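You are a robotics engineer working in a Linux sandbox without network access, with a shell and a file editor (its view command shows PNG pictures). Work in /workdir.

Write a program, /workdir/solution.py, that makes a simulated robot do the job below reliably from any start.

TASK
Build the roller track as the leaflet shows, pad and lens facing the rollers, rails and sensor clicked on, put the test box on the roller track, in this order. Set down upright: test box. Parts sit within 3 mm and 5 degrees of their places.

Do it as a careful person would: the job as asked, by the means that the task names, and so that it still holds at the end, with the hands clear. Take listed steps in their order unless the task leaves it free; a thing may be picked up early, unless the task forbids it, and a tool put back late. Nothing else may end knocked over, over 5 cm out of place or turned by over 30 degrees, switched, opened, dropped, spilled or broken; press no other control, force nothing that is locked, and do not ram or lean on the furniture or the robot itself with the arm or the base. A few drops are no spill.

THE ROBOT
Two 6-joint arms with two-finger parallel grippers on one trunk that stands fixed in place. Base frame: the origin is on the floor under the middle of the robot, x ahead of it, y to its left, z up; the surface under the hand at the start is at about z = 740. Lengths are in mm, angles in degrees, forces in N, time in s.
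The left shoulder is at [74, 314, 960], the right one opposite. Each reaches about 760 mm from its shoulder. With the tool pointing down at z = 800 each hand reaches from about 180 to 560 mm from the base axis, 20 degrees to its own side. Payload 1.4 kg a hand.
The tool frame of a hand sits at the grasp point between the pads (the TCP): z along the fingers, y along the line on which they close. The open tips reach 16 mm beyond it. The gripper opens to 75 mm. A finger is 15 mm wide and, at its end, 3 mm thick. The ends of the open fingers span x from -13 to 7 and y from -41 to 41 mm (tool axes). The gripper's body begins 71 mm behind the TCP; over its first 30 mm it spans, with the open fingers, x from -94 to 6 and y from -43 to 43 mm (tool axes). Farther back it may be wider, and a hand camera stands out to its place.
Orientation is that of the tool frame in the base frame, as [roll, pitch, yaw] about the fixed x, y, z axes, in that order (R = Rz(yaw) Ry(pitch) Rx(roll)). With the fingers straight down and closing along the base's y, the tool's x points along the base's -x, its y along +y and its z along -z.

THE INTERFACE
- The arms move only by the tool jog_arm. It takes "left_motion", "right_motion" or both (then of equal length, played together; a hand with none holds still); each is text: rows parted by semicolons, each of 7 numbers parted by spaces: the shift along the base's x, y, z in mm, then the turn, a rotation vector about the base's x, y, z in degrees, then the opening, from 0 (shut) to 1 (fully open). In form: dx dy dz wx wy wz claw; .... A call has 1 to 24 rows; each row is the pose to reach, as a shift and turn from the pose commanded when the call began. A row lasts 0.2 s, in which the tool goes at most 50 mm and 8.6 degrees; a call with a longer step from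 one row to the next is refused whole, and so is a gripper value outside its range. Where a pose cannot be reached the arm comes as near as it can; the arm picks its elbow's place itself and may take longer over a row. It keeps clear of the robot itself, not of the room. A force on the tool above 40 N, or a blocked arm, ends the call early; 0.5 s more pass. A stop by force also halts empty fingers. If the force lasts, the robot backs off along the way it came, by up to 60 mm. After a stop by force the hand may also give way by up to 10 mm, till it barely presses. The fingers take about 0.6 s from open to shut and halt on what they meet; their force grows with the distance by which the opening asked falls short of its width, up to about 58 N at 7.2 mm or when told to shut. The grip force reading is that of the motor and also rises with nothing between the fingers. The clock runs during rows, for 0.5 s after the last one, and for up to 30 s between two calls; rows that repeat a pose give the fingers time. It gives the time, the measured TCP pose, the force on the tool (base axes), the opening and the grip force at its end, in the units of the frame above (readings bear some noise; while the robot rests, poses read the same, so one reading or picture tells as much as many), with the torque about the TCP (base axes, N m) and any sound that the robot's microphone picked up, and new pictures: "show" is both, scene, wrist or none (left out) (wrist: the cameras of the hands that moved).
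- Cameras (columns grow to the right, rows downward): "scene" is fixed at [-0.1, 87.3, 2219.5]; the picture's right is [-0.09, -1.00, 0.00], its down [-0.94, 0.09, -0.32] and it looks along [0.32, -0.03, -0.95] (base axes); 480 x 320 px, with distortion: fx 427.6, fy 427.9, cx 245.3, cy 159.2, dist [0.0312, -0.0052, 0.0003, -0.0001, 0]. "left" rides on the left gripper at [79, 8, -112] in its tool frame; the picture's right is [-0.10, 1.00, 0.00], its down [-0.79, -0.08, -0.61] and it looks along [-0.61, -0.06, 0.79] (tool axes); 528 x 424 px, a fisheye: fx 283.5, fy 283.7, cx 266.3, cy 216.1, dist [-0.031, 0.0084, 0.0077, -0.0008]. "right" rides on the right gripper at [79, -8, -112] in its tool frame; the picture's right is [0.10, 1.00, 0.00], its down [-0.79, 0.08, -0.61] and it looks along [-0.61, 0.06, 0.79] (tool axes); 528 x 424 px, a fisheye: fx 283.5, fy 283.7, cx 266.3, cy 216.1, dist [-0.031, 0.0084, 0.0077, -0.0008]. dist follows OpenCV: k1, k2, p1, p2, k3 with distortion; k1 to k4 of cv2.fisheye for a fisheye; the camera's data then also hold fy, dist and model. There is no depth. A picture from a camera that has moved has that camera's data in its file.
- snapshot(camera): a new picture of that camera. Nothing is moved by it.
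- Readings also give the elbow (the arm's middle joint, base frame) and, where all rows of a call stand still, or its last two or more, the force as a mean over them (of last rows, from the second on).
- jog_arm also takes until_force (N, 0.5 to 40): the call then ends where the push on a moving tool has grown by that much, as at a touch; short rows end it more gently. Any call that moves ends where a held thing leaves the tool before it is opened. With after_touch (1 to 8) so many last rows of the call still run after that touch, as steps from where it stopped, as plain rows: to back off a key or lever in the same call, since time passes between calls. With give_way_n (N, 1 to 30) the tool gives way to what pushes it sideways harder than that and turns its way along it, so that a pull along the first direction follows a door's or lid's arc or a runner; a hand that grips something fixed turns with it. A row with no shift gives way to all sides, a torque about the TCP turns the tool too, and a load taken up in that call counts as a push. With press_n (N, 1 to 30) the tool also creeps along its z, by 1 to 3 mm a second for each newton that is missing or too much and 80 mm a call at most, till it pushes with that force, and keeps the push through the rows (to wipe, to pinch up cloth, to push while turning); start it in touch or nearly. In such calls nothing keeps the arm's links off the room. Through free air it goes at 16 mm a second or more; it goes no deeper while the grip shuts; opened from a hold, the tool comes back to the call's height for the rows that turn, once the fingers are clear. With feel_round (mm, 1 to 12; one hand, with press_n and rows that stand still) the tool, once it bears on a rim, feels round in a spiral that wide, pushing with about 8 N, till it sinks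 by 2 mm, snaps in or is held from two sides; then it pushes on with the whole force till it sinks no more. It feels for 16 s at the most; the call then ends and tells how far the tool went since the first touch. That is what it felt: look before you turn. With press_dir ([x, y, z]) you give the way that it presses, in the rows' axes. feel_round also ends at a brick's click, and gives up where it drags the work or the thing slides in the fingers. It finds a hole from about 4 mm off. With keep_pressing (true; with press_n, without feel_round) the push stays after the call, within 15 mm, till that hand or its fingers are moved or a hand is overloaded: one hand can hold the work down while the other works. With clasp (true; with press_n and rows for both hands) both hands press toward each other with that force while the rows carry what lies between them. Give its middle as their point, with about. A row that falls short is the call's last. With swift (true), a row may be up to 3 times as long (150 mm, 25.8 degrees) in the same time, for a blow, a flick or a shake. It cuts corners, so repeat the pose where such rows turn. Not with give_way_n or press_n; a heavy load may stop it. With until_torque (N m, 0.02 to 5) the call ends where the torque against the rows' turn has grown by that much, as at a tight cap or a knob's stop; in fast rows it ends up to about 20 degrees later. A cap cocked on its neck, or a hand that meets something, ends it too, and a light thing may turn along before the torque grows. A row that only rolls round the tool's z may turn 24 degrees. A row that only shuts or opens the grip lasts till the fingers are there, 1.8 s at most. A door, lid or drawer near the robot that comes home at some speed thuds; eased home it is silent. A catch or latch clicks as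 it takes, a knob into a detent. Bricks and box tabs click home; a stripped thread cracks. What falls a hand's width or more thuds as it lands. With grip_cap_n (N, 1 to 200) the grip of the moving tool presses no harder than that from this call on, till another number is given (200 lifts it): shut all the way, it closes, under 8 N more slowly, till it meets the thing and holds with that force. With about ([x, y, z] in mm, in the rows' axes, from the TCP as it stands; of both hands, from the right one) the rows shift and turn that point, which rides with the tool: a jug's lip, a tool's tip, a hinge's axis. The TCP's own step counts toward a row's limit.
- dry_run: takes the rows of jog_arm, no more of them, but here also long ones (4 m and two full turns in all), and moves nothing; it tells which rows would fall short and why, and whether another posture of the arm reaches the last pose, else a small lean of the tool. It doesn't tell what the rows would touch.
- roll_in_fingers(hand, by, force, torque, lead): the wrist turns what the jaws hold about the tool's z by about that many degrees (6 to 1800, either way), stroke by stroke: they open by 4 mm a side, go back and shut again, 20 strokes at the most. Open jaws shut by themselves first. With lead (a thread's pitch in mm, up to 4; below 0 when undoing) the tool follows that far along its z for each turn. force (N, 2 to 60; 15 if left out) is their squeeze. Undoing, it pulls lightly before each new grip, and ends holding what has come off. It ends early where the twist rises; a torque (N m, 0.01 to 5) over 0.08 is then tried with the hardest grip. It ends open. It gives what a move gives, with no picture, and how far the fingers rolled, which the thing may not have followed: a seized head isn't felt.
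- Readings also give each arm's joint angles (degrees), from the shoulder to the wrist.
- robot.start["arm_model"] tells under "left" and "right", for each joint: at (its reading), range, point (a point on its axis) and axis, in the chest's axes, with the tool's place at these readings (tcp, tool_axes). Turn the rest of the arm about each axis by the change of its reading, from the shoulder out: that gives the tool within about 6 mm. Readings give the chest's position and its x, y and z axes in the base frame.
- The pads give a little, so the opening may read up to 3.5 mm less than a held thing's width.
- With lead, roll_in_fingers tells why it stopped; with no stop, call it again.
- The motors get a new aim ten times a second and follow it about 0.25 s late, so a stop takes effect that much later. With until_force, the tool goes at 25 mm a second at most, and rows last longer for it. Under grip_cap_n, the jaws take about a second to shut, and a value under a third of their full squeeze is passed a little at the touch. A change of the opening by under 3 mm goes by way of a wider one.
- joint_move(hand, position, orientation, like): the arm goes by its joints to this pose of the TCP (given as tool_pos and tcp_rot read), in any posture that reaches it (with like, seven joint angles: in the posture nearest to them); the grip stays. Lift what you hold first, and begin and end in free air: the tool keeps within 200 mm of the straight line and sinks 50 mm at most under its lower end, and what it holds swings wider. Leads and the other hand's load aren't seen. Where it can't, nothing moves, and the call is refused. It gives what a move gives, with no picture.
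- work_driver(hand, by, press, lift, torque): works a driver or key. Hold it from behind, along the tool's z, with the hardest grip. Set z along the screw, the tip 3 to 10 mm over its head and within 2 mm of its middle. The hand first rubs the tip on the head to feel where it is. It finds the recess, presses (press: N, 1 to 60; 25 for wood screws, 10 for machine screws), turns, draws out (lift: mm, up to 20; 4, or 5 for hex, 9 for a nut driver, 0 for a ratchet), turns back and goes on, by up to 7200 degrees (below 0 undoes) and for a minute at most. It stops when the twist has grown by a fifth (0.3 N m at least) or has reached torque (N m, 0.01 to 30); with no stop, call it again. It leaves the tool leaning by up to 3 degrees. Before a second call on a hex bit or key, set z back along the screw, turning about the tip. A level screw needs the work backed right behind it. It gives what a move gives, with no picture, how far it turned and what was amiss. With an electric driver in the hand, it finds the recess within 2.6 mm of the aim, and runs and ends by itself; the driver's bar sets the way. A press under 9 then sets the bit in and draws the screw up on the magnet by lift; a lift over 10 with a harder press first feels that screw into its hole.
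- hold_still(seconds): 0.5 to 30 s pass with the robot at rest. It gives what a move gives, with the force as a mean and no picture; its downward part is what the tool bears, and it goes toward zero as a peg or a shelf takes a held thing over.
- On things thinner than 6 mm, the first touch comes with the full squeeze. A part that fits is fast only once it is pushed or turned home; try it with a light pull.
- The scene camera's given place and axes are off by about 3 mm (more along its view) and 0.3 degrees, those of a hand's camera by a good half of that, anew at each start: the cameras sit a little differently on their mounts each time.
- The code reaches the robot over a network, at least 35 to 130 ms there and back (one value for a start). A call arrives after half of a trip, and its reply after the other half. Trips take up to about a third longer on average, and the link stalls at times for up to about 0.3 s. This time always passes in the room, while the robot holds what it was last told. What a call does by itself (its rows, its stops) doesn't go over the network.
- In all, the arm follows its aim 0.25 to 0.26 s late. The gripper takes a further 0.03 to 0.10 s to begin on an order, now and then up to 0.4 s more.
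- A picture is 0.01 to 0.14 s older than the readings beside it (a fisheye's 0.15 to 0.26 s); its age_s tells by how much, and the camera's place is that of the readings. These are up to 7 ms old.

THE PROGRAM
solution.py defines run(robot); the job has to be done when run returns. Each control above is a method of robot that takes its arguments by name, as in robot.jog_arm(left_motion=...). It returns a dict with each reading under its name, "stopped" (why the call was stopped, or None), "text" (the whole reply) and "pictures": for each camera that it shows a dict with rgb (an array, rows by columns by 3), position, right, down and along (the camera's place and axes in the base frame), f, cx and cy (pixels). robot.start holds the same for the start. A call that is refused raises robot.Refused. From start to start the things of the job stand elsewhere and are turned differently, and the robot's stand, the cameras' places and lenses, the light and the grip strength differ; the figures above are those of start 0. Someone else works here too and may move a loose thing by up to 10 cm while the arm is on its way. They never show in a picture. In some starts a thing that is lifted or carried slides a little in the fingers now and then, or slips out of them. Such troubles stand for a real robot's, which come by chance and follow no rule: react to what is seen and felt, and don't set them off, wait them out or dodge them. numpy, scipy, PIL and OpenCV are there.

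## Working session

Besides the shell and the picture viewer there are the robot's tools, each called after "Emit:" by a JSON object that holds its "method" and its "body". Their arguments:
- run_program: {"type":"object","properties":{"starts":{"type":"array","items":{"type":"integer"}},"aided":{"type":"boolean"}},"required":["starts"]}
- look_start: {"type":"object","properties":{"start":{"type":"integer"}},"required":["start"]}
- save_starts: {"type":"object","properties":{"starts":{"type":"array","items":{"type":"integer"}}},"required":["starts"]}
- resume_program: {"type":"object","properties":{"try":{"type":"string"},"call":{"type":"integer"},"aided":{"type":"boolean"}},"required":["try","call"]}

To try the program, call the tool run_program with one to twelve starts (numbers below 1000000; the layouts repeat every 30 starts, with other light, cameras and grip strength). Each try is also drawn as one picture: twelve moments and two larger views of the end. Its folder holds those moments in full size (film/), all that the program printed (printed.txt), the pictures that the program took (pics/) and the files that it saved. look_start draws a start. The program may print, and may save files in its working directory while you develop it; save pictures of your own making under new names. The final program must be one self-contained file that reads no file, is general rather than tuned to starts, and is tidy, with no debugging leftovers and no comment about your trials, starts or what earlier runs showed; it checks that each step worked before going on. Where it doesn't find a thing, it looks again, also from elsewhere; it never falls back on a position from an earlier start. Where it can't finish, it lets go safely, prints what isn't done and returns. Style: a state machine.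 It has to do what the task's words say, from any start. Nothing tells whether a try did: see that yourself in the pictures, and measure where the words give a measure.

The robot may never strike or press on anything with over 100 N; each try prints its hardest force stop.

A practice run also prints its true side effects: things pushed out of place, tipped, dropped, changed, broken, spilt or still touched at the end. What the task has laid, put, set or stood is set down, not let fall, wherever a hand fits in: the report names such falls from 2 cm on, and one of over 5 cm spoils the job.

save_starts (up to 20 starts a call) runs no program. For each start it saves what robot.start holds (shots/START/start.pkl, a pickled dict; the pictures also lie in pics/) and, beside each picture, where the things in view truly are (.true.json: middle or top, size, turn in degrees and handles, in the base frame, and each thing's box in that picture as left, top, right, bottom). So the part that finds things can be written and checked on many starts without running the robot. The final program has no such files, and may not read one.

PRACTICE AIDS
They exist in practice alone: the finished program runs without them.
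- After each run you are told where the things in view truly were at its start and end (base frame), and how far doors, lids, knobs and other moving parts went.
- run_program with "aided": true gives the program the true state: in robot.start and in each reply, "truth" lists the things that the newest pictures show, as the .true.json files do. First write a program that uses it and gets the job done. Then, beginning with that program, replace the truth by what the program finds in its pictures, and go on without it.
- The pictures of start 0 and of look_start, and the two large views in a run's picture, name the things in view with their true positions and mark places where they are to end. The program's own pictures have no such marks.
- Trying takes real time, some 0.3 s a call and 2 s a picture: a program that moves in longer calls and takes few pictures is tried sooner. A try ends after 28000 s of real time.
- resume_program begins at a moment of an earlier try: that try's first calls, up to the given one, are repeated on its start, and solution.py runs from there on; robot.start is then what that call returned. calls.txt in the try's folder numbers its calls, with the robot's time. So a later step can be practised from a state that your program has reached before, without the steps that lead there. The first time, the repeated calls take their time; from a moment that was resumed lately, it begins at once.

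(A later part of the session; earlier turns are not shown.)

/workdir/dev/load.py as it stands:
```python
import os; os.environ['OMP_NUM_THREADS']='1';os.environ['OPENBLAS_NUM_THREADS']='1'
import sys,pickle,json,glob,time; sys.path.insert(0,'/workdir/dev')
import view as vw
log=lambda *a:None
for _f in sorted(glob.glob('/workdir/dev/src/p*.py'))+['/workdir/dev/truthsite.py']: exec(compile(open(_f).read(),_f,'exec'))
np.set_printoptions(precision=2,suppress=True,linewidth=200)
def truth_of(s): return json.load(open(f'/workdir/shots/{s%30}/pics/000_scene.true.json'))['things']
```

```bash
cd /workdir/dev; sed -n 291,560p src/p5*.py
```

```text
    """Of the poses that a part looks the same in, the one that is turned least from another."""
    return max((T @ flip for flip in kind.turns), key=lambda option: option[:3, 0] @ like[:3, 0])


class Move:
    """One pick and place. It ends in a seat, or at a place from which the next move goes on."""

    def __init__(self, thing, start, end, seat):
        self.thing, self.hand, self.start, self.end, self.seat = thing, start.hand, start, end, seat
        self.grasp = self.width = self.opening = self.pick = self.place = self.rest = None

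    def in_the_air(self):
        return self.rest[2, 3] > TABLE + 150

    def totals(self):
        return self.start.cost.min(0) + self.end.cost.min(0) + self.end.grasps[2]

    def bound(self):
        return self.totals().min()

    def settle(self, limit):
        """Chooses the grasp and gives its cost, or infinity if that is not below the limit.

        grasp is the tool in the axes of the held part, pick the tool in those of the part as it lies now.
        place is the pose of the part while it is still held at the end, rest its pose once it is let go.
        """
        while True:
            totals = self.totals()
            g = totals.argmin()
            if totals[g] >= limit:
                return np.inf
            if self.start.firm(g) and self.end.firm(g):
                break
        self.grasp, self.width = self.end.grasps[0][g], self.end.grasps[1][g]
        self.opening = opening_for(self.thing.kind, self.width)
        self.pick, place = inv(self.thing.T) @ self.start.tool(g), self.end.tool(g) @ inv(self.grasp)
        self.rest, feet = facing_like(self.thing.kind, self.end.T, place), self.thing.kind.feet
        self.place = pose((carry(self.rest, feet) - carry(place, feet)).mean(0)) @ place
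        return totals[g]


def cheapest(chains, limit=1000.0):
    """Of chains (extra cost, moves) the first move of the cheapest, and the chain's cost."""
    best = None
    bounds = [extra + sum(move.bound() for move in moves) for extra, moves in chains]
    for i in np.argsort(bounds):
        if bounds[i] >= limit:
            break
        total, moves = chains[i]
        for k, move in enumerate(moves):
            total += move.settle(limit - total - sum(later.bound() for later in moves[k + 1:]))
            if total >= limit:
                break
        else:
            best, limit = moves[0], total
    return best, limit


REGRASP_COST = 30.0
RISK = 250.0    # the cost from which a grip on a toppled part is not tried
HANDY = np.array([330, 0, TABLE])


def plan_move(site, things, seat=None):
    """The next move that brings one of the things to the seat, or None. Without a seat it is put by at a free spot."""
    direct, stances, aside = [], {}, seat is None
    if aside:
        seat = dict(leaflet_steps())[things[0].kind][0]
    for thing in things:
        obstacles = site.obstacles(without=thing)
        starts = [Stance(site, hand, thing, thing.T, obstacles, slants_of(thing.kind)) for hand in SIDE]
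        ends = [Stance(site, hand, thing, site.frame @ seat, obstacles, cants_of(thing.kind)) for hand in SIDE]
        stances[thing] = starts, ends
        direct += [(8.0 * thing.misses, [Move(thing, start, end, seat)]) for start, end in zip(starts, ends)]
    best, limit = cheapest([] if aside else direct)
    if limit < REGRASP_COST:
        return best
    thing = min(things, key=lambda t: min(start.cost.min() for start in stances[t][0]) + 8.0 * t.misses)
    starts, ends = stances[thing]
    chains = []
    for T, crowding in site.spots(thing):
        there = [Stance(site, hand, thing, T, starts[0].obstacles) for hand in SIDE]
        crowding += REGRASP_COST + (norm(T[:3, 3] - thing.T[:3, 3]) + norm(T[:2, 3] - site.frame[:2, 3])) / 200
        chains += [(crowding, [Move(thing, starts[i], there[i], None), Move(thing, there[j], ends[j], seat)])
                   for i in (0, 1) for j in (0, 1)]
    return cheapest(chains, limit)[0] or best


def pickings(site, thing, T, obstacles, slants=((0, 0, 0),)):
    """For each hand, a move that only grips a part at pose T."""
    stances = [Stance(site, hand, thing, T, obstacles, slants, grasps_at(thing.kind, T)) for hand in SIDE]
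    return [Move(thing, stance, stance, None) for stance in stances]


def picking_cost(site, thing):
    moves = pickings(site, thing, thing.T, site.obstacles(without=thing), slants_of(thing.kind))
    return cheapest([(0, [move]) for move in moves])[1] / 2


def gets_hemmed_in(site, thing):
    """Whether a part beside the frame is much harder to pick up once the track is built that far."""
    if not site.on_table(thing) or norm(thing.T[:2, 3] - site.frame[:2, 3]) > 260:
        return False
    later = picking_cost(site.built_up_to(thing.kind), thing)
    log('   hemmed', thing.kind.name, round(later), later > 30 and round(picking_cost(site, thing)))
    return later > 30 and later > picking_cost(site, thing) + 15


def plan_ending(site, move, held, seat=None):
    """The move as it can end with the part as it is now held: in the seat, else at a free spot. Or None."""
    thing, grasps = move.thing, (inv(held)[None], np.array([move.width]), np.zeros(1))
    obstacles = site.obstacles(without=thing)

    def ending(T, seat, *slants):
        end = Stance(site, move.hand, thing, T, obstacles, *slants, grasps=grasps)
        return [Move(thing, end, end, seat)]

    seated = seat is not None and cheapest([(0, ending(site.frame @ seat, seat, cants_of(thing.kind)))], 400)[0]
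    return seated or cheapest([(crowding + norm(T[:3, 3] - move.rest[:3, 3]) / 50, ending(T, None))
                               for T, crowding in site.spots(thing)])[0]


def plan_taking(site, thing, T, giver, tool, opening, limit=1000.0):
    """The move by which the other hand takes a part that the giver's tool holds at pose T, and its cost."""
    site = copy.copy(site)
    site.waiting = arm_solids(giver, tool, opening)
    stance = Stance(site, OTHER[giver], thing, T, site.obstacles(without=thing))
    return cheapest([(0, [Move(thing, stance, stance, None)])], limit)


def moves_from(site, thing, grasps, slants=((0, 0, 0),)):
    """A function that gives each hand's move of a part from where it is to a pose."""
    obstacles = site.obstacles(without=thing)
    starts = [Stance(site, hand, thing, thing.T, obstacles, slants, grasps) for hand in SIDE]
    return lambda T: [Move(thing, start, Stance(site, start.hand, thing, T, obstacles, grasps=grasps), None) for start in starts]


def plan_standing(site, thing):
    """The move by which one hand stands the sensor up, or first lays it where there is more room for that."""
    moves_to, spots = moves_from(site, thing, LYING_GRASPS[SENSOR], slants_of(SENSOR)), site.spots(thing)
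    lie = raised(SENSOR.nearest_side(thing.T), -SENSOR.half[2])
    direct, _ = cheapest([(crowding, [move]) for T, crowding in spots for move in moves_to(T)], RISK / 2)
    return direct or cheapest([(crowding, [move, Move(thing, move.end, then.end, None)])
                               for T, crowding in spots for move, then in zip(moves_to(T @ lie), moves_to(T))], RISK)[0]


def plan_offering(site, thing):
    """The move that holds a toppled part out half upright, for the other hand to take."""
    moves_to, best, limit = moves_from(site, thing, LYING_GRASPS[thing.kind]), None, RISK
    half_way = pose(R=rot(rvec(thing.kind.nearest_side(thing.T)[:3, :3]) / 2))
    offers = [move for x, yaw in grid([300, 380], range(0, 360, 15)) for move in moves_to(flat(x, 0, yaw, TABLE + 210) @ half_way)]
    for move in sorted(offers, key=Move.bound):
        cost = move.settle(limit)
        if cost < limit:
            taking, more = plan_taking(site, thing, move.place, move.hand, move.place @ move.grasp, move.opening, limit - cost)
            if taking:
                best, limit = move, cost + more
    log('   righting', limit)
    return best


def plan_tipping(site, thing):
    """The move that lets a part that is upside down tip onto its side, from just over the table."""
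    kind, obstacles, chains = thing.kind, site.obstacles(without=thing), []
    moves_to = moves_from(site, thing, grasps_at(kind, turn(x=180)))
    spots = sorted(site.spots(thing), key=lambda spot: 30 * spot[1] + norm(spot[0][:3, 3] - HANDY))
    for (T, crowding), fall, lie in ((spot, *side) for spot in spots[:60] for side in zip(kind.falls, kind.lies[1:])):
        ground, lean = raised(T, -kind.half[2]), turn(*np.sign(fall) * 130)
        lean = raised(lean, 10 - carry(lean, kind.skin)[:, 2].min())
        chains += [(3 * crowding, list(pair)) for pair in product(moves_to(ground @ lean), pickings(site, thing, ground @ lie, obstacles))]
    return cheapest(chains)[0]


def plan_dragging(site, thing):
    """The move by which shut fingertips draw a part to where it can be gripped, or at least has more room."""
    kind, obstacles, balls, chains = thing.kind, site.obstacles(without=thing), part_balls(thing.kind), []
    axis = np.abs(thing.T[2, :3]).argmax()
    top = np.eye(3)[axis] * np.sign(thing.T[2, axis]) * kind.half
    along, yaw, lean = grid(span(kind.half.max() - 30, 40), range(0, 360, 30), span(45, 15)).T[..., None]
    tips = pose(carry(thing.T, top + along * kind.length), rot(yaw * (0, 0, 1)) @ rot(lean * (0, 1, 0)) @ DOWN)
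    moves_to = moves_from(site, thing, (inv(thing.T) @ tips @ inv(SHUT_TIPS), np.zeros(len(tips)), np.abs(along[:, 0]) / 8))
    for yaw, distance in grid(range(0, 360, 30), [30, 60, 100, 150]):
        way = pose(np.outer(np.linspace(0, distance, 12), rot((0, 0, yaw))[0])) @ thing.T
        room = obstacles.distances(carry(way, balls[:, :3]), balls[:, 3], slice(1, None)).min(1)
        if room.min() > min(room[0], 3) - 2 and site.bears(carry(way[-1], balls[:, :3])):
            moves, hope = moves_to(way[-1]), min(room[-1], 50) - norm(way[-1, :3, 3] - HANDY) / 4
            chains += [(distance / 15, list(pair)) for pair in product(moves, pickings(site, thing, way[-1], obstacles))]
            chains += [(RISK - hope, [move]) for move in moves]
    return cheapest(chains)[0]


def plan_rescue(site, thing):
    """The next move that helps a part that has toppled or leans back on its foot, or None."""
    up = thing.T[2, 2]
    return (up > 0.5 and plan_move(site, [thing]) or up < -0.5 and plan_tipping(site, thing)
            or abs(up) < 0.9 and (plan_standing if thing.kind is SENSOR else plan_offering)(site, thing)
            or plan_dragging(site, thing))


def parking(hand, eye):
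    """A pose beside the robot in which the arm hides the least of the table from a camera at eye."""
    side, table = SIDE[hand], grid(range(200, 700, 40), span(560, 40), [TABLE + 30])
    tools = tool_of(hand, grid(side * np.arange(75, 136, 15), [280], [206], [0], [0], [0]))
    middles, radii = robot_balls(hand, tools, gripper_balls(FULL_OPENING)[-12:])
    rays = (table - eye) / norm(table - eye)[:, None]
    hidden = (norm(np.cross((middles - eye)[:, :, None], rays)) < radii[:, None] + 15).any(1).sum(1)
    return tools[np.argmin(hidden + 2 * np.arange(len(tools)))]


def viewpoint(site, point, distance, hands=tuple(SIDE), unlike=(), length=(0, 0, 0), faces=()):
    """The hand and the tool pose from which a hand camera has a free view of a point.

    The view is steep, or slants onto one of the faces (outward normals). It differs from the rays in unlike,
    and has the length across the picture.
    """
    options, obstacles, trunk = [], site.obstacles(wary=30), Obstacles([(np.eye(4), ROBOT_SOLIDS, 1)])
    wished = -np.array(faces or [(0, 0, 0)]) - (0, 0, 1.2)
    for hand, stretch in product(hands, (1, 1.3, 1.7)):
        toward = point - shoulder(hand)
        azimuth, rolls = np.degrees(np.arctan2(toward[1], toward[0])), span(40 * bool(faces), 20)
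        R = tool_of(hand, grid([azimuth], [0], [0], range(-30, 76, 15), rolls, span(100, 20)))[:, :3, :3]
        rays = R @ GAZE
        eyes = point - stretch * distance * rays
        tools = pose(eyes - R @ MOUNT[hand][:3, 3], R)
        u, lines = posture_of(hand, tools), np.linspace(point + np.outer((-1, 0, 1), length), eyes[:, None], 12, axis=2)
        costs = (60 * (stretch - (rays @ wished.T / norm(wished)).max(1)) + 20 * (trunk.distances(lines, 15).min(-1) < 0).sum(1)
                 + sum(30 * np.exp(-(norm(rays - ray) / 0.3) ** 2) for ray in unlike) + np.abs(R[..., 0] @ length) / 10
                 + np.maximum(20 - joint_room(hand, u), 0) ** 2 / 10 + np.abs(u[:, 5]) / 50 + site.aversion(hand, tools)
                 + np.maximum(200 - norm(eyes - shoulder(hand)), 0) / 4
                 + obstacles.cost(*robot_balls(hand, tools, gripper_balls(FULL_OPENING))))
        options += [(cost, hand, T) for cost, T, room in zip(costs, tools, joint_room(hand, u)) if room > 3 and cost < np.inf]
    if not options:
        raise Trouble('there is no place to look from')
    return min(options, key=lambda option: option[0])[1:]


def route(hand, start, end, balls, obstacles):
    """A path between two tool poses, as a function of the fraction: arched as much as it takes to stay clear."""
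    u0, u1 = posture_of(hand, start), posture_of(hand, end)

    def joints(s, arch):
        return joints_of(hand, u0 + s[:, None] * (u1 - u0) + np.sin(np.pi * s[:, None]).clip(0) ** 0.8 * [0, *arch, 0, 0, 0])

    def rating(arch):
        q = joints(np.linspace(0, 1, 25), arch)
        room = obstacles.distances(*robot_balls(hand, tool_at(hand, within_limits(q)), balls))
        wished = np.minimum(np.maximum(obstacles.wish + 10, 22), np.minimum(room[0], room[-1]) - 2)
        return min((room - wished).min(), room_in(q[1:-1]).min() - 1, 0)

    ratings = {}
    for arch in sorted(map(tuple, grid([0, -50, 40, -110], [0, 25, 55, 100, 160])), key=norm):
        ratings[arch] = rating(arch)
        if ratings[arch] == 0:
            break
    arch = max(ratings, key=ratings.get)
    return lambda s: tool_at(hand, within_limits(joints(s, arch)))
```

```bash
cd /workdir/dev; cat src/p6*.py; cat hooks.py
```

```text
# ---------------------------------------------------------------------------------------------
# Finding things anywhere on the table. A pattern is a list of layers (heights, weighted points):
# the points are laid over a map of the picture, as it would fall on planes at those heights.
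# ---------------------------------------------------------------------------------------------

HUES = {'blue': (116, 40, 0.25), 'yellow': (-80, 14, 0.42), 'orange': (-33, 19, 0.4), 'brown': (-52, 19, 0.14),
        'green': (-140, 40, 0.2)}     # hue, its spread and the least saturation, all against the table's grey


def ramp(value, middle, width):
    return np.clip(0.5 + (value - middle) / width, 0, 1)


def colours(view):
    """For each colour that matters, how surely each pixel has it."""
    if view.colours:
        return view.colours
    level = np.log((view.smooth + 4) / (view.grey + 4))
    red, blue = level[..., 0] - level[..., 1], level[..., 2] - level[..., 1]
    hue, saturation = np.degrees(np.arctan2(blue, red)), np.hypot(red, blue)
    maps = {name: ramp(-np.abs(hue - middle), -spread, 8) * ramp(saturation, least, least / 2)
            for name, (middle, spread, least) in HUES.items()}
    maps['dark'] = ramp(-level.max(2), 0.95, 0.3)
    maps['grey'] = ramp(-saturation, -0.25, 0.1)
    weakest, square = view.smooth.min(2), np.ones((21, 21))
    maps['ink'] = ramp(1 - weakest / np.maximum(cv2.morphologyEx(weakest, cv2.MORPH_CLOSE, square), 1), 0.22, 0.25)
    maps['bright'] = ramp(weakest / np.maximum(cv2.morphologyEx(weakest, cv2.MORPH_OPEN, square[:7, :7]), 1), 1.15, 0.3)
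    view.colours.update(maps)
    return maps


def weighted(points, total):
    return np.c_[points, np.full(len(points), total / len(points))]


def patch(x0, x1, y0, y1, step=1.5):
    return grid(np.arange(x0 + step / 2, x1, step), np.arange(y0 + step / 2, y1, step))


def block_pattern(half, height, rim=9):
    """A block shows its colour all over its footprint, at every height, and not around it."""
    x, y, z = half
    around = patch(-x - rim, x + rim, -y - rim, y + rim)
    around = around[(np.abs(around) > (x + 1, y + 1)).any(1)]
    return [((height - z + 2, height + z - 1), np.vstack([weighted(patch(-x, x, -y, y), 1), weighted(around, -0.6)]))]


def bars(x0, x1, ys, total, width=10):
    return weighted(np.vstack([patch(x0, x1, y - width / 2, y + width / 2) for y in ys]), total)


def leaflet_pattern():
    """The title and the eight drawings are inked, the rows between them are blank."""
    drawings = [a + offset for a in (-155, -52, 52, 155) for offset in span(28, 4)]
    gaps, row = [a + offset for a in (-103, 0, 103) for offset in span(4, 2)], span(200, 4)
    rows = [(272, row[row < 8], 0.2), (272, row[row > 30], -0.2), (290, row, -0.1), (218, row, -0.15),
            (180, drawings, 0.4), (138, row, -0.2), (102, row[row > -45], -0.15), (50, drawings, 0.4), (75, gaps, -0.1)]
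    slant = np.radians(LEAFLET_SLANT)
    return [([b * np.sin(slant)], weighted(grid(a, [b * np.cos(slant)]), total)) for b, a, total in rows]


LEAFLET_SLANT = 55.0
FRAME_PATTERN = [([PLATE_TOP], np.vstack([bars(-156, 187, (-67, 67), 1), bars(-156, 187, (-48, 48), -0.5),
                                          bars(-186, -162, (-67, 67), -0.15), bars(193, 217, (-67, 67), -0.15)])),
                 ([17], weighted(np.vstack([patch(x - 7, x + 7, -50, 50) for x in (-143, 135)]), 0.3))]
CRADLE_PATTERN = [([8, 28], np.vstack([bars(-145, 145, (-69, 69), 1, 14), bars(-145, 145, (-95, 95), -0.6),
                                       bars(-170, -150, (-69, 69), -0.2), bars(150, 170, (-69, 69), -0.2)]))]


def pattern_scores(view, image, pattern, yaws, area, cell):
    """The pattern's score at every yaw and every cell of an area (middle, reach), and the cells."""
    border = int(max(norm(points[:, :2]).max() for _, points in pattern) / cell) + 1
    xs, ys = (middle + span(reach + border * cell, cell) for middle, reach in zip(*area))
    cells = grid(xs, ys, [TABLE]).reshape(len(xs), len(ys), 3)
    size = fft.next_fast_len(len(xs), True), fft.next_fast_len(len(ys), True)
    spectra = np.zeros((len(yaws), size[0], size[1] // 2 + 1), np.complex64)
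    for heights, points in pattern:
        planes = [view.pixels(cells + (0, 0, height)) for height in heights]
        layer = fft.rfft2(np.mean([sample(image, uv) * view.sees(uv) for uv in planes], 0, np.float32), size)
        for spectrum, yaw in zip(spectra, yaws):
            index = np.rint(-points[:, :2] @ rot((0, 0, yaw))[:2, :2].T / cell).astype(int)
            kernel = np.bincount(np.ravel_multi_index(index.T, size, 'wrap'), points[:, 2], size[0] * size[1])
            spectrum += layer * fft.rfft2(kernel.reshape(size).astype(np.float32))
    inner = np.s_[border:len(xs) - border, border:len(ys) - border]
    return fft.irfft2(spectra, size)[(..., *inner)], cells[inner]


def match_pattern(view, image, pattern, yaws, area, count=1):
    """The best few places of a pattern as (score, pose on the table)."""
    scores, cells = pattern_scores(view, image, pattern, yaws, area, 5.0)
    found = []
    for _ in range(count):
        k, i, j = np.unravel_index(scores.argmax(), scores.shape)
        scores[:, norm(cells - cells[i, j]) < 15] = -1
        close = yaws[k] + (yaws[1] - yaws[0]) * span(1, 0.25)
        fine, places = pattern_scores(view, image, pattern, close, (cells[i, j, :2], (12, 12)), 2.0)
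        k, i, j = np.unravel_index(fine.argmax(), fine.shape)
        found.append((float(fine.max()), flat(*places[i, j, :2], close[k])))
    return sorted(found, key=lambda result: -result[0])


def levelled(T, like):
    """T with the height and the tilt of another pose."""
    return displaced(like, difference(like, T) * [1, 1, 0, 0, 0, 1])


def fit_on_table(view, shape, candidates):
    """Of some rough poses of a big shape, the one whose edges fit best, and that fit."""
    results = []
    for T in candidates:
        expected = inv(view.T) @ T
        fit = refine(view, shape, expected, expected, expected, (8, 8, 0.5, 0.1, 0.1, 3), sigmas=(2, 1.4, 1, 0.7, 0.7))
        results.append((levelled(view.T @ fit.M, T), fit))
    return max(results, key=lambda result: result[1].share)


def shown(view, M, points, others):
    """The pixels of points of a shape at pose M in camera axes, and which of them nothing else hides."""
    P = carry(M, points)
    free = view.sees(view.project(P))
    for other, M_other in others:
        free &= ~other.hides(inv(M_other)[:3, 3], carry(inv(M_other), P), 1.5)
    return view.project(P), free


def colour_share(view, kind, T, others=()):
    """How much of the picture's area that a part at pose T would fill has the part's colour."""
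    M = inv(view.T) @ T
    uv, free = shown(view, M, kind.skin, others)
    eye = inv(M)[:3, 3]
    rays = eye - kind.skin
    areas = np.maximum((rays * kind.normals).sum(1), 0) / norm(rays) ** 3 * (free & ~kind.shape.hides(eye, kind.skin))
    share = sample(colours(view)[kind.colour], uv[None])[0] @ areas / max(areas.sum(), 1e-12)
    log('      colour', kind.colour, round(share, 2), free.sum())
    return share


def mark_rating(view, kind, T, others=()):
    """From -0.5 to 0.5 for each mark in sight: how well it agrees with a pose."""
    M, rating = inv(view.T) @ T, 0
    for colour, points in kind.marks:
        uv, free = shown(view, M, points, others)
        free &= ~Shape([centred(*kind.half)]).hides(inv(M)[:3, 3], points, 1.3 if kind is STOP else -0.45)
        rating += (sample(colours(view)[colour], uv[None])[0] - 0.5) @ free / max(free.sum(), len(points) / 2)
    return rating


def block_of(thing, margin=0):
    return thing.T, -thing.kind.half - margin, thing.kind.half + margin


def known_blocks(site, but=None):
    """The blocks that fill all that is on the map and has a colour."""
    blocks = [(site.leaflet, (-212, 0, 0), (212, 297, 0)), (site.cradle, (-148, -81, 0), (148, 81, 38))]
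    blocks += [block_of(thing, 3) for thing in site.things if thing is not but and thing.kind is not ROLLER]
    return [block for block in blocks if block[0] is not None and block[0] is not but]


def find_frame(view):
    found = match_pattern(view, colours(view)['bright'], FRAME_PATTERN, range(0, 360, 4), ((480, 0), (250, 400)), 3)
    T, fit = fit_on_table(view, FRAME, [T @ flip for _, T in found for flip in (np.eye(4), flat(31, 0, 180, 0))])
    return T if fit.good(0.4, 200) else None


def find_leaflet(view):
    (score, T), = match_pattern(view, colours(view)['ink'], leaflet_pattern(), range(-135, -44, 6), ((650, 0), (300, 500)))
    return T @ turn(x=LEAFLET_SLANT) if score > 0.25 else None


def find_cradle(view, area):
    (score, T), = match_pattern(view, colours(view)['brown'], CRADLE_PATTERN, range(-90, 90, 4), area)
    return T if score > 0.3 else None


def count_rollers(site, view):
    """Maps the rollers in the cradle; an empty slot shows wood."""
    for T in site.slots(site.cradle):
        uv = view.pixels(carry(T, grid([-3, 0, 3], span(45, 5), [2])))
        blue, brown = (sample(colours(view)[colour], uv[None]).mean() for colour in ('blue', 'brown'))
        kind = BRAKE if blue > 0.5 else ROLLER if brown < 0.4 else None
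        if kind in site.missing() and view.sees(uv).mean() > 0.8:
            site.things.append(Thing(kind, T))


def find_block(view, kind, area, lie=None):
    """The best place for a part by its colour, and the score of that place. It stands on the table unless a lie is given."""
    lie = kind.lies[0] if lie is None else lie
    half, yaws = np.abs(np.rint(lie[:3, :3])) @ kind.half, range(0, 180, int(min(600 / kind.half.max(), 30)))
    pattern = block_pattern(half, lie[2, 3])
    (score, T), = match_pattern(view, colours(view)[kind.colour] - 0.35, pattern, yaws, area)
    return T @ lie, score


def take_stock(site, view):
    """Adds to the map what it lacks and the view shows."""
    if site.frame is None:
        site.frame = find_frame(view)
    if site.leaflet is None:
        site.leaflet = find_leaflet(view)
    if site.frame is None:
        return
    if site.cradle is None or any(kind.round for kind in site.missing()):
        T = find_cradle(view.without(known_blocks(site, site.cradle)), site.work_area())
        if T is not None and view.sees(view.pixels(np.array(site.slots(T))[:, :3, 3])).all():
            site.things = [thing for thing in site.things if not site.rests_in(site.cradle, thing)]
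            site.cradle = T
            count_rollers(site, view)
    for kind in site.missing():
        if not kind.round:
            rest, dropped = view.without(known_blocks(site)), kind in site.dropped
            T, score = max((find_block(rest, kind, site.work_area(), lie) for lie in kind.lies[:None if dropped else 1]),
                           key=lambda found: found[1])
            log('found', kind.name, round(score, 2), T[:2, 3], round(yaw_of(T)))
            if score > (0.28 if dropped else 0.36):
                site.things.append(Thing(kind, T))
                if dropped:
                    site.things[-1].doubt()


# ---------------------------------------------------------------------------------------------
# Finding a part that has slipped out: it may stand, lie or lean anyhow
# ---------------------------------------------------------------------------------------------

def tiles_of(half):
    """The middles of tiles that cover a block, and their outward normals weighted by their areas."""
    counts = np.clip(np.rint(half / 2.5), 3, 16).astype(int)
    steps = [(2 * np.arange(n) + 1 - n) / n * h for n, h in zip(counts, half)]
    middles = np.vstack([grid(*steps[:axis], [-half[axis], half[axis]], *steps[axis + 1:]) for axis in range(3)])
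    return middles, np.trunc(middles / half) * counts / half


class Hunt:
    """Seeks a part around its last place in one view, by its patch of colour and by what it can rest on."""
    CELL, REACH = 5.0, 130

    def __init__(self, site, view, thing):
        self.view, self.kind, self.centre = view, thing.kind, np.r_[thing.T[:2, 3], TABLE]
        kind, obstacles, around = thing.kind, site.obstacles(thing), span(self.REACH + thing.kind.half.max(), self.CELL)
        near = obstacles.distances(self.centre[None], 0) < 1.4 * around[-1]
        cells = (self.centre + grid(around, around, np.arange(-10, 130, self.CELL))).reshape(len(around), len(around), -1, 3)
        self.corner, self.room = cells[0, 0, 0], np.array([obstacles.distances(row[..., None, :], 0, near).min(-1) for row in cells])

        solid = cells[(self.room < 0) & (cells[..., 2] > TABLE + 4) & view.sees(view.pixels(cells))]
        depths = np.full(view.free.shape, 9999, np.float32)
        np.minimum.at(depths, tuple(np.rint(view.pixels(solid)).astype(int).T[::-1]), norm(solid - view.T[:3, 3]))
        self.depths = cv2.erode(depths, np.ones((5, 5)))

        maps, unexplained = colours(view), view.without(known_blocks(site, thing)).free
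        image = np.minimum(np.maximum(maps[kind.colour], 0.4 * maps['dark']) - 0.4, 0.1 + unexplained) * view.free
        self.image = np.pad(cv2.GaussianBlur(image.astype(np.float32), (0, 0), 1.5)[1:-1, 1:-1], 1)

        hull = grid(*(np.linspace(-h, h, int(h / 5) + 2) for h in kind.half))
        self.hull, self.tiles = hull[(np.abs(hull) == kind.half).sum(1) > 1], tiles_of(kind.half)
        if kind is STOP:
            self.hull = np.vstack([self.hull, grid([-11], [-44, 0, 44], [-1, 25])])

    def unrest(self, T):
        """For a stack of poses: by how much the part lacks support or cuts into things."""
        points, sides = carry(T, self.hull), rot(np.arange(0, 360, 45)[:, None] * (0, 0, 1))[:, :, 0]
        gaps = ndimage.map_coordinates(self.room, ((points - self.corner) / self.CELL).T, order=1, mode='nearest').T
        on_side = (points - T[:, None, :3, 3]) @ sides.T > 0
        return np.maximum(np.where(on_side, gaps[..., None], 99).min(1).max(1), -gaps.min(1))

    def cover(self, T):
        """For a stack of poses: how much of its colour the part covers in the picture, less what else it covers."""
        points = carry(T, self.tiles[0])
        rays, uv = self.view.T[:3, 3] - points, self.view.pixels(points)
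        areas = np.maximum((rays @ T[:, :3, :3] * self.tiles[1]).sum(-1), 0) / norm(rays) ** 3
        return (sample(self.image, uv) * (norm(rays) < sample(self.depths, uv) + 12) * areas).sum(-1)

    def breed(self):
        """Random poses, bred toward those that cover much and can rest; with their scores, the best first."""
        kind, random, herd = self.kind, np.random.default_rng(0), []
        levels = (0, 0, 0), (ROLLER_TOP, ROLLER_TOP, 0), (10, 35, 1.5), (35, 65, 1.5)
        for lie, (low, high, slant) in product(kind.lies[:2] + kind.lies[3:4], levels):
            places = self.centre + random.uniform((-self.REACH, -self.REACH, low), (self.REACH, self.REACH, high), (3000, 3))
            tilts = slant * kind.stride[3:] * random.normal(size=(3000, 3))
            T = pose(places, rot(random.uniform(0, 360, (3000, 1)) * (0, 0, 1))) @ lie @ pose(R=rot(tilts))
            herd += list(T[np.argsort(-self.cover(T))[:2]])
        herd, variance = np.array(herd), np.tile(np.diag(kind.stride ** 2), (len(herd), 1, 1))
        for strictness in np.geomspace(0.003, 0.03, 24):
            steps = random.normal(size=(len(herd), 70, 6)) @ np.linalg.cholesky(variance).swapaxes(1, 2)
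            T = (herd[:, None] @ twist(steps)).reshape(-1, 4, 4)
            covers = self.cover(T)
            scores = (covers / max(covers.max(), 1e-9) - strictness * np.maximum(self.unrest(T) - 2, 0)).reshape(len(herd), -1)
            elite = np.take_along_axis(steps, np.argsort(-scores)[:, :10, None], 1)
            herd, variance = herd @ twist(elite.mean(1)), 0.55 * variance + 0.045 * elite.swapaxes(1, 2) @ elite
        return sorted(zip(scores.max(1), herd), key=lambda found: -found[0])

    def guesses(self):
        """The best few poses that differ, each rolled all round its length, which a patch of colour hardly tells."""
        kind, kept = self.kind, []
        for score, T in self.breed():
            if len(kept) < 3 and all(norm(T[:3, 3] - other[:3, 3]) > 6 or abs(kind.length @ (T.T @ other)[:3, :3] @ kind.length) < 0.97
                                     for _, other in kept):
                kept.append((score, T))
        return [(score, T @ turn(*roll * kind.length) @ turn(*flip * np.roll(kind.length, 1)))
                for score, T in kept for roll in np.arange(0, 360, 22.5) for flip in (0, 180)[:1 + kind.front]]


def rested(kind, T):
    """A pose, put exactly on the table if the part nearly stands or lies on it."""
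    lie = kind.nearest_lie(T)
    exact = flat(*T[:2, 3], yaw_of(T @ inv(lie))) @ lie
    return exact if abs(T[2, 3] - exact[2, 3]) < 8 and np.abs(T[2, :3] - exact[2, :3]) @ kind.half < 8 else T


# ======================= development hooks (not in the final program) =======================
import pickle, time, traceback, os, json
np.set_printoptions(precision=1, suppress=True, linewidth=220)
_LOG = open('log.txt', 'w') if os.path.basename(os.path.dirname(os.getcwd())) == 'runs' else open(os.devnull, 'w')
_S = dict(clock=0, call=0, pics=[], fits=[], t0=time.time(), sight=[], truth=None)
def log(*a):
    print('%5.0f %4.0fs c%d p%d' % (_S['clock'], time.time() - _S['t0'], _S['call'], len(_S['pics']) - 1), *a, file=_LOG, flush=True)
_print = print
def print(*a, **k):
    if 'file' in k: return _print(*a, **k)
    log('PRINT', *a); _S['np'] = _S.get('np', 0) + 1
    if _S['np'] < 7 or str(a[0]).startswith(('Not done', 'The track is')): _print(str(a[0])[:110], **k)
class _Spy:
    def __init__(s, r): s._r = r; s.start = r.start; s.Refused = r.Refused
    def __getattr__(s, n):
        f = getattr(s._r, n)
        def g(**k):
            r = f(**k); _S['call'] += 1; _S['clock'] = r.get('clock', _S['clock'])
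            if 'truth' in r:
                _S['truth'] = r['truth']
            if n == 'snapshot': _S['pics'].append(dict(cam=k['camera'], pic=r['pictures'][k['camera']], fits=[], truth=r.get('truth'), step=_S.get('state')))
            extra = [l for l in r['text'].split('\n') if not l.startswith(('left', 'right', 'chest', 'clock', 'stops so', 'stopped in')) and n == 'jog_arm' or l.startswith('heard')]
            _S['last'] = r
            if extra or r.get('stopped'): log('REPLY', r.get('stopped'), extra)
            return r
        return g
def _state():
    j = _S['job']; s = j.site; m = j.move
    return dict(frame=s.frame, cradle=s.cradle, leaflet=s.leaflet, things=[(t.kind.name, t.T, t.seat) for t in s.things], held=j.held, target=m and s.things.index(m.thing) if m and m.thing in s.things else None, place=m and m.place)
_init = Job.__init__
def _init2(self, robot): _S['job'] = self; _init(self, robot)
Job.__init__ = _init2
_look = Arm.look
def _look2(self):
    v = _look(self); _S['pics'][-1].update(free=np.packbits(v.free), grey=v.grey, T=v.T, read=self.read, aim=self.aim, opening=self.opening, mount=self.mount, state=_state()); return v
Arm.look = _look2
_anchor = Arm.anchor
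def _anchor2(self, view, T):
    _S['pics'][-1].update(T0=view.T, T=T); _anchor(self, view, T)
Arm.anchor = _anchor2
_best = best_fit
def best_fit(view, shape, starts, expected, about, spread, others=(), **k):
    f = _best(view, shape, starts, expected, about, spread, others, **k)
    d = untwist(inv(about) @ f.M @ inv(expected) @ about)
    if _S['pics']:
        P, uv, n = visible_edges(view, shape, f.M, others)
        w = soft_match(*edges_near(view, uv, n, 3), .7)[1] if len(P) else np.zeros(0)
        _S['pics'][-1]['fits'].append(dict(uv=uv.astype('f4'), w=w.astype('f4'), M=f.M, expected=expected))
    log('      fit n%d %.2f of %d' % (len(shape.points), f.share, f.count), d)
    return f
for _n in [n for n in 'drag offer reach_over take_over survey choose inspect approach grasp bring align find_pins click_home find_post let_go push_home set_down release recover finish verify press_home review put_by give_up look_again judge'.split() if hasattr(Job, n)]:
    def _w(f):
        def g(self):
            m = self.move; _S['state'] = f.__name__
            log('STATE', f.__name__, *((m.thing.kind.name, m.hand, 'seat' if m.seat is not None else 'via', m.thing.T[:3, 3], m.place[:3, 3], 'tool', (m.thing.T@m.pick)[:3, 2], (m.place@m.grasp)[:3, 2], 'grasp', m.grasp[:3, 3], m.grasp[:3, 2]) if f.__name__ == 'approach' else ()))
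            return f(self)
        g.__name__ = f.__name__
        return g
    setattr(Job, _n, _w(getattr(Job, _n)))
_run = run
def run(robot):
    cv2.setNumThreads(1); _S['start'] = int(os.getcwd().split('start')[-1].split('_')[0]); _S['truth'] = robot.start.get('truth')
    try: _run(_Spy(robot))
    except Exception: log('CRASH', traceback.format_exc()); _print('CRASH')
    log('END')
    pickle.dump(_S['pics'], open('pics.pkl', 'wb'))
```

```bash
cd /workdir/dev; cat tend.py; cat tlast.py; cat st.sh; cat lg.sh; ls /workdir/runs/032_start31031; ls /workdir/runs/032_start31031/pics | head -5; cat /workdir/runs/032_start31031/printed.txt
```

```text
# tend.py RUN... : last seen true pose of each part relative to its seat (aided runs)
from load import *
for d in sorted(sum((glob.glob(f'/workdir/runs/{n}_start*') for n in sys.argv[1:]),[])):
    st=int(d.split('start')[1]); P=pickle.load(open(d+'/pics.pkl','rb'))
    fr=[o for o in truth_of(st) if o['name']=='roller track'][0]; X,Y=fr['top'][:2]
    out=[]
    for name,ref in (('end stop',(X,Y-159,799)),('photo sensor',(X+100,Y-63,823)),('test box',(X,Y,831))):
        o=[o for p in P if p.get('truth') for o in p['truth'] if o['name']==name]
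        if o: out.append('%s %s %d'%(name[-4:],np.round(np.array(o[-1]['centre'])-ref).astype(int),(o[-1]['yaw']+180)%180-90))
    print(d[-14:],*out,sep=' | ')
# tlast.py RUN : last seen tilt of each loose sort of part
from load import *
for d in sorted(sum((glob.glob(f'/workdir/runs/{n}_start*') for n in sys.argv[1:]),[])):
    P=pickle.load(open(d+'/pics.pkl','rb')); out=[]
    for name in ('guide rail','end stop','photo sensor','test box'):
        o=[[o for o in p['truth'] if o['name']==name] for p in P if p.get('truth')]; n=max(map(len,o)); o=[x for x in o if len(x)==n][-1]
        out+=['%s %d'%(name[-4:],x['tilt']) for x in o]
    print(d[-10:],*out,sep=' | ')
#!/bin/bash
# st.sh RUN_START : the story in short
grep -E "PRINT|DROP|STATE (approach|drag|offer|take_over)|  lie|righting|REPLY [a-z]|snap|pop|CRASH|Trace" /workdir/runs/${1%_*}_start${1#*_}/log.txt | sed -E 's/^ *([0-9]+) +([0-9]+)s c[0-9]+ /\2s /; s/STATE //; s/ tool \[.*//; s/REPLY (.*) \[.stopped.*/REPLY \1/; s/REPLY None .*heard/heard/' | tr -s ' ' | sed 's/\[ /[/g; s/ \]/]/g' | cut -c1-${W:-130} | grep -vE "${X:-zzzz}"
#!/bin/bash
# lg.sh RUN_START pattern before after [nth]
f=/workdir/runs/${1%_*}_start${1#*_}/log.txt
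n=$(grep -n -- "$2" $f | sed -n "${5:-1}p" | cut -d: -f1)
sed -n "$((n-$3>0?n-$3:1)),$((n+$4))p" $f | sed -E 's/^ *([0-9]+) +[0-9]+s (c[0-9]+) /\1 \2 /; s/STATE //; s/; the commanded pose is now the measured one//g; s/REPLY (.*) \[.stopped.*/REPLY \1/' | tr -s ' ' | grep -vE "${X:-zzzz}" | cut -c1-${W:-170}
calls.txt
film
film.png
log.txt
pics
pics.pkl
printed.txt
solution.py
000_left.json
000_left.png
000_right.json
000_right.png
000_scene.json
bring: dropped end stop
bring: dropped photo sensor
inspect: the photo sensor is not where it fell
inspect: the photo sensor is not where it fell
inspect: the photo sensor is not where it fell
inspect: the photo sensor is not where it fell
The track is built and the test box is on it.
```

```bash
cd /workdir/runs; for r in 031_start14? 032_start310??; do echo == $r; awk '/STATE approach test box/{f=1} f' $r/log.txt | grep -E 'STATE|feet|seated' | cut -c1-170 | tail -12; done | head -150
```

```text
== 031_start143
  573 1087s c364 p89    feet [-0.6  2.4  6.8] turn [0.8 0.6 0.2]
  576 1097s c367 p90    feet [-1.9  2.5  4.7] turn [ 0.8  0.7 -0. ]
  579 1105s c370 p91    feet [-1.6  1.8  7.2] turn [ 0.3  0.4 -0. ]
  579 1105s c370 p91 STATE push_home
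  584 1118s c373 p92    feet [-1.8  2.6 -0.7] turn [0.6 0.2 0.1]
  590 1132s c377 p93    feet [ 0.1 -0.5 -0.8] turn [0.5 0.1 0. ]
  590 1132s c377 p93 STATE release
  594 1138s c380 p93 STATE verify
  595 1144s c382 p94 STATE judge
  595 1144s c382 p94 seated [-0.8 -1.2 -0.7  0.   0.3  0.2]
  595 1144s c382 p94 STATE choose
  595 1144s c382 p94 STATE review
== 031_start144
  578 1058s c340 p79 STATE bring
  587 1079s c344 p80    feet [-0.6  2.8 31.9] turn [ 1.  -1.7 -0.5]
  587 1079s c344 p80 STATE align
  592 1090s c347 p81    feet [1.3 1.  7. ] turn [ 0.6 -0.2 -0.1]
  592 1090s c347 p81 STATE push_home
  596 1100s c350 p82    feet [ 0.5  1.  -1.9] turn [ 0.4 -0.1 -0.1]
  596 1100s c350 p82 STATE release
  601 1105s c353 p82 STATE verify
  602 1112s c355 p83 STATE judge
  602 1112s c355 p83 seated [ 0.3  0.6 -0.4 -0.1  0.2 -0. ]
  602 1112s c355 p83 STATE choose
  602 1113s c355 p83 STATE review
== 031_start145
  713 1356s c462 p113    feet [-3.6  5.8  1.4] turn [ 0.9  1.2 -0. ]
  716 1364s c465 p114    feet [-3.7  4.   5.6] turn [ 0.9  1.2 -0.2]
  719 1373s c468 p115    feet [-2.4  2.6  5.9] turn [ 0.7  0.8 -0.2]
  722 1380s c471 p116    feet [-1.2  0.8  6.5] turn [ 0.3  0.4 -0.2]
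  722 1380s c471 p116 STATE push_home
  726 1392s c474 p117    feet [-0.4  0.5  0.8] turn [ 0.1 -0.5 -0. ]
  726 1392s c474 p117 STATE release
  731 1399s c477 p117 STATE verify
  747 1422s c486 p119 STATE judge
  747 1422s c486 p119 seated [-0.2  0.7 -0.3  0.2  0.1  0.6]
  747 1422s c486 p119 STATE choose
  747 1422s c486 p119 STATE review
== 031_start146
  618 1137s c389 p94    feet [-2.4  0.9  5.8] turn [ 0.4  0.4 -0.2]
  622 1145s c392 p95    feet [-2.4  1.1  8.1] turn [ 0.6  0.5 -0.2]
  624 1154s c395 p96    feet [-1.1 -0.   7.4] turn [ 0.3  0.3 -0. ]
  624 1154s c395 p96 STATE push_home
  629 1166s c398 p97    feet [-0.6  1.7 -0.8] turn [ 0.3 -0.2  0. ]
  635 1178s c402 p98    feet [ 0.4  0.4 -0.9] turn [ 0.3 -0.1  0. ]
  635 1178s c402 p98 STATE release
  639 1184s c405 p98 STATE verify
  640 1191s c407 p99 STATE judge
  640 1191s c407 p99 seated [-0.5 -0.3 -0.5 -0.2  0.1  0.1]
  640 1191s c407 p99 STATE choose
  640 1191s c407 p99 STATE review
== 031_start147
  643 1228s c433 p104    feet [-1.3  3.3  5.8] turn [ 0.8  0.4 -0.4]
  646 1236s c436 p105    feet [-1.1  3.2  6. ] turn [ 0.7  0.4 -0.1]
  649 1242s c439 p106    feet [-0.3  1.7  8.6] turn [0.2 0.2 0.1]
  649 1242s c439 p106 STATE push_home
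  653 1252s c442 p107    feet [-0.7  2.7 -0.8] turn [0.2 0.1 0.1]
  658 1264s c446 p108    feet [ 0.4  1.1 -0.5] turn [0.4 0.  0. ]
  658 1264s c446 p108 STATE release
  663 1269s c449 p108 STATE verify
  664 1275s c451 p109 STATE judge
  664 1275s c451 p109 seated [-0.3  0.3 -0.5 -0.3  0.2  0.4]
  664 1275s c451 p109 STATE choose
  664 1275s c451 p109 STATE review
== 031_start148
  703 1287s c425 p102    feet [-1.4  3.2  3.7] turn [0.3 0.7 0.2]
  706 1294s c428 p103    feet [-2.8  3.3  6.1] turn [0.5 1.  0.1]
  709 1302s c431 p104    feet [-0.7  0.8 10. ] turn [ 0.1  0.  -0.1]
  709 1302s c431 p104 STATE push_home
  714 1314s c434 p105    feet [-0.9  1.3 -0.6] turn [0.2 0.4 0.3]
  720 1326s c438 p106    feet [ 0.4  1.2 -0.9] turn [ 0.4  0.  -0.1]
  720 1326s c438 p106 STATE release
  725 1333s c441 p106 STATE verify
  727 1339s c444 p107 STATE judge
  727 1339s c444 p107 seated [-0.2 -0.5 -0.3 -0.5 -0.2 -0. ]
  727 1339s c444 p107 STATE choose
  727 1339s c444 p107 STATE review
== 031_start149
 1049 1946s c459 p108 STATE align
 1055 1959s c463 p109    feet [-1.1  1.   7.9] turn [ 0.4  0.  -0. ]
 1055 1959s c463 p109 STATE push_home
 1060 1970s c466 p110    feet [ 0.   2.5 -2. ] turn [ 0.5 -0.1 -0.1]
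 1065 1983s c470 p111    feet [-0.7  1.5 -1.9] turn [ 0.6 -0.1 -0.2]
 1071 1997s c474 p112    feet [-0.1  1.  -1.9] turn [ 0.6 -0.1 -0.1]
 1071 1997s c474 p112 STATE release
 1075 2004s c477 p112 STATE verify
 1077 2011s c480 p113 STATE judge
 1077 2011s c480 p113 seated [ 0.2  0.1  0.3 -0.   0.3  0.1]
 1077 2011s c480 p113 STATE choose
 1077 2011s c480 p113 STATE review
== 032_start31020
 1061 2370s c525 p123    feet [-4.2  1.9  5.5] turn [ 0.3  1.6 -0.1]
 1064 2377s c528 p124    feet [-1.5  2.4  6.7] turn [0.4 0.9 0.2]
 1064 2377s c528 p124 STATE push_home
 1069 2387s c531 p125    feet [-2.   1.7  0.1] turn [ 0.4  0.2 -0. ]
 1075 2401s c535 p126    feet [-2.3  0.2  0.2] turn [ 0.5  0.4 -0.3]
 1081 2414s c539 p127    feet [-0.4 -1.4 -0.2] turn [ 0.4  0.1 -0.1]
 1081 2414s c539 p127 STATE release
 1086 2421s c542 p127 STATE verify
 1102 2445s c550 p129 STATE judge
 1102 2445s c550 p129 seated [-1.1 -1.8 -0.4  0.1 -0.1 -0.1]
 1102 2445s c550 p129 STATE choose
 1102 2445s c550 p129 STATE review
== 032_start31021
  791 1722s c433 p101    feet [-0.8  2.3  6.6] turn [0.6 0.3 0. ]
  794 1733s c436 p102    feet [-1.   2.7  6.7] turn [0.8 0.4 0.1]
  798 1745s c440 p103    feet [-0.1  1.1  8.2] turn [ 0.2 -0.   0. ]
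  798 1745s c440 p103 STATE push_home
  804 1756s c443 p104    feet [-1.1  2.7 -0.8] turn [0.5 0.3 0. ]
  810 1769s c447 p105    feet [ 1.  -0.7 -1. ] turn [0.4 0.1 0. ]
  810 1769s c447 p105 STATE release
  814 1776s c450 p105 STATE verify
  815 1788s c452 p106 STATE judge
  815 1788s c452 p106 seated [ 0.4 -1.5 -0.6 -0.   0.2  0.3]
  815 1788s c452 p106 STATE choose
  815 1788s c452 p106 STATE review
== 032_start31022
 1441 2991s c702 p160    feet [2.2 0.6 7.1] turn [ 0.3 -0.6  0.2]
 1444 2999s c705 p161    feet [1.8 0.9 7.4] turn [ 0.3 -0.5  0. ]
 1444 2999s c705 p161 STATE push_home
 1448 3009s c708 p162    feet [-0.9  2.1 -0.2] turn [ 0.2  0.2 -0.1]
 1454 3021s c712 p163    feet [0.6 1.5 0.1] turn [0.6 0.  0.2]
 1460 3033s c716 p164    feet [ 0.1  0.  -0. ] turn [0.6 0.1 0. ]
 1460 3033s c716 p164 STATE release
 1465 3040s c719 p164 STATE verify
 1472 3053s c725 p166 STATE judge
 1472 3053s c725 p166 seated [ 1.4 -0.3 -0.6  0.2  0.3 -0.3]
 1472 3053s c725 p166 STATE choose
 1472 3053s c725 p166 STATE review
== 032_start31023
  992 2364s c482 p108    feet [-0.5 -2.4  8.2] turn [-0.5  0.4 -0. ]
  995 2372s c485 p109    feet [-0.5 -2.2  8.4] turn [-0.4  0.4 -0. ]
  995 2372s c485 p109 STATE push_home
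 1000 2382s c488 p110    feet [ 0.  -1.4 -0.7] turn [-0.1 -0.5 -0.1]
 1006 2395s c492 p111    feet [-1.3 -2.  -0.8] turn [-0.4  0.  -0.1]
 1012 2408s c496 p112    feet [-0.7  1.3 -1.4] turn [-0.2  0.8  0. ]
 1012 2408s c496 p112 STATE release
 1017 2414s c499 p112 STATE verify
 1018 2421s c501 p113 STATE judge
 1018 2421s c501 p113 seated [-0.6  1.8 -0.3  0.2  0.6  0.2]
 1018 2421s c501 p113 STATE choose
 1018 2421s c501 p113 STATE review
== 032_start31030
  935 2095s c496 p114    feet [-2.3 -0.3  9.4] turn [-0.   0.7 -0.2]
  939 2107s c499 p115    feet [-2.6  1.2  6.3] turn [ 0.3  0.5 -0.2]
  943 2116s c502 p116    feet [-2.7  1.3  6.3] turn [ 0.4  0.6 -0.2]
  943 2116s c502 p116 STATE push_home
  948 2127s c505 p117    feet [-1.7  1.2  0.3] turn [0.3 0.1 0.1]
  954 2143s c509 p118    feet [ 0.3 -1.3  0.1] turn [ 0.2 -0.1 -0. ]
```

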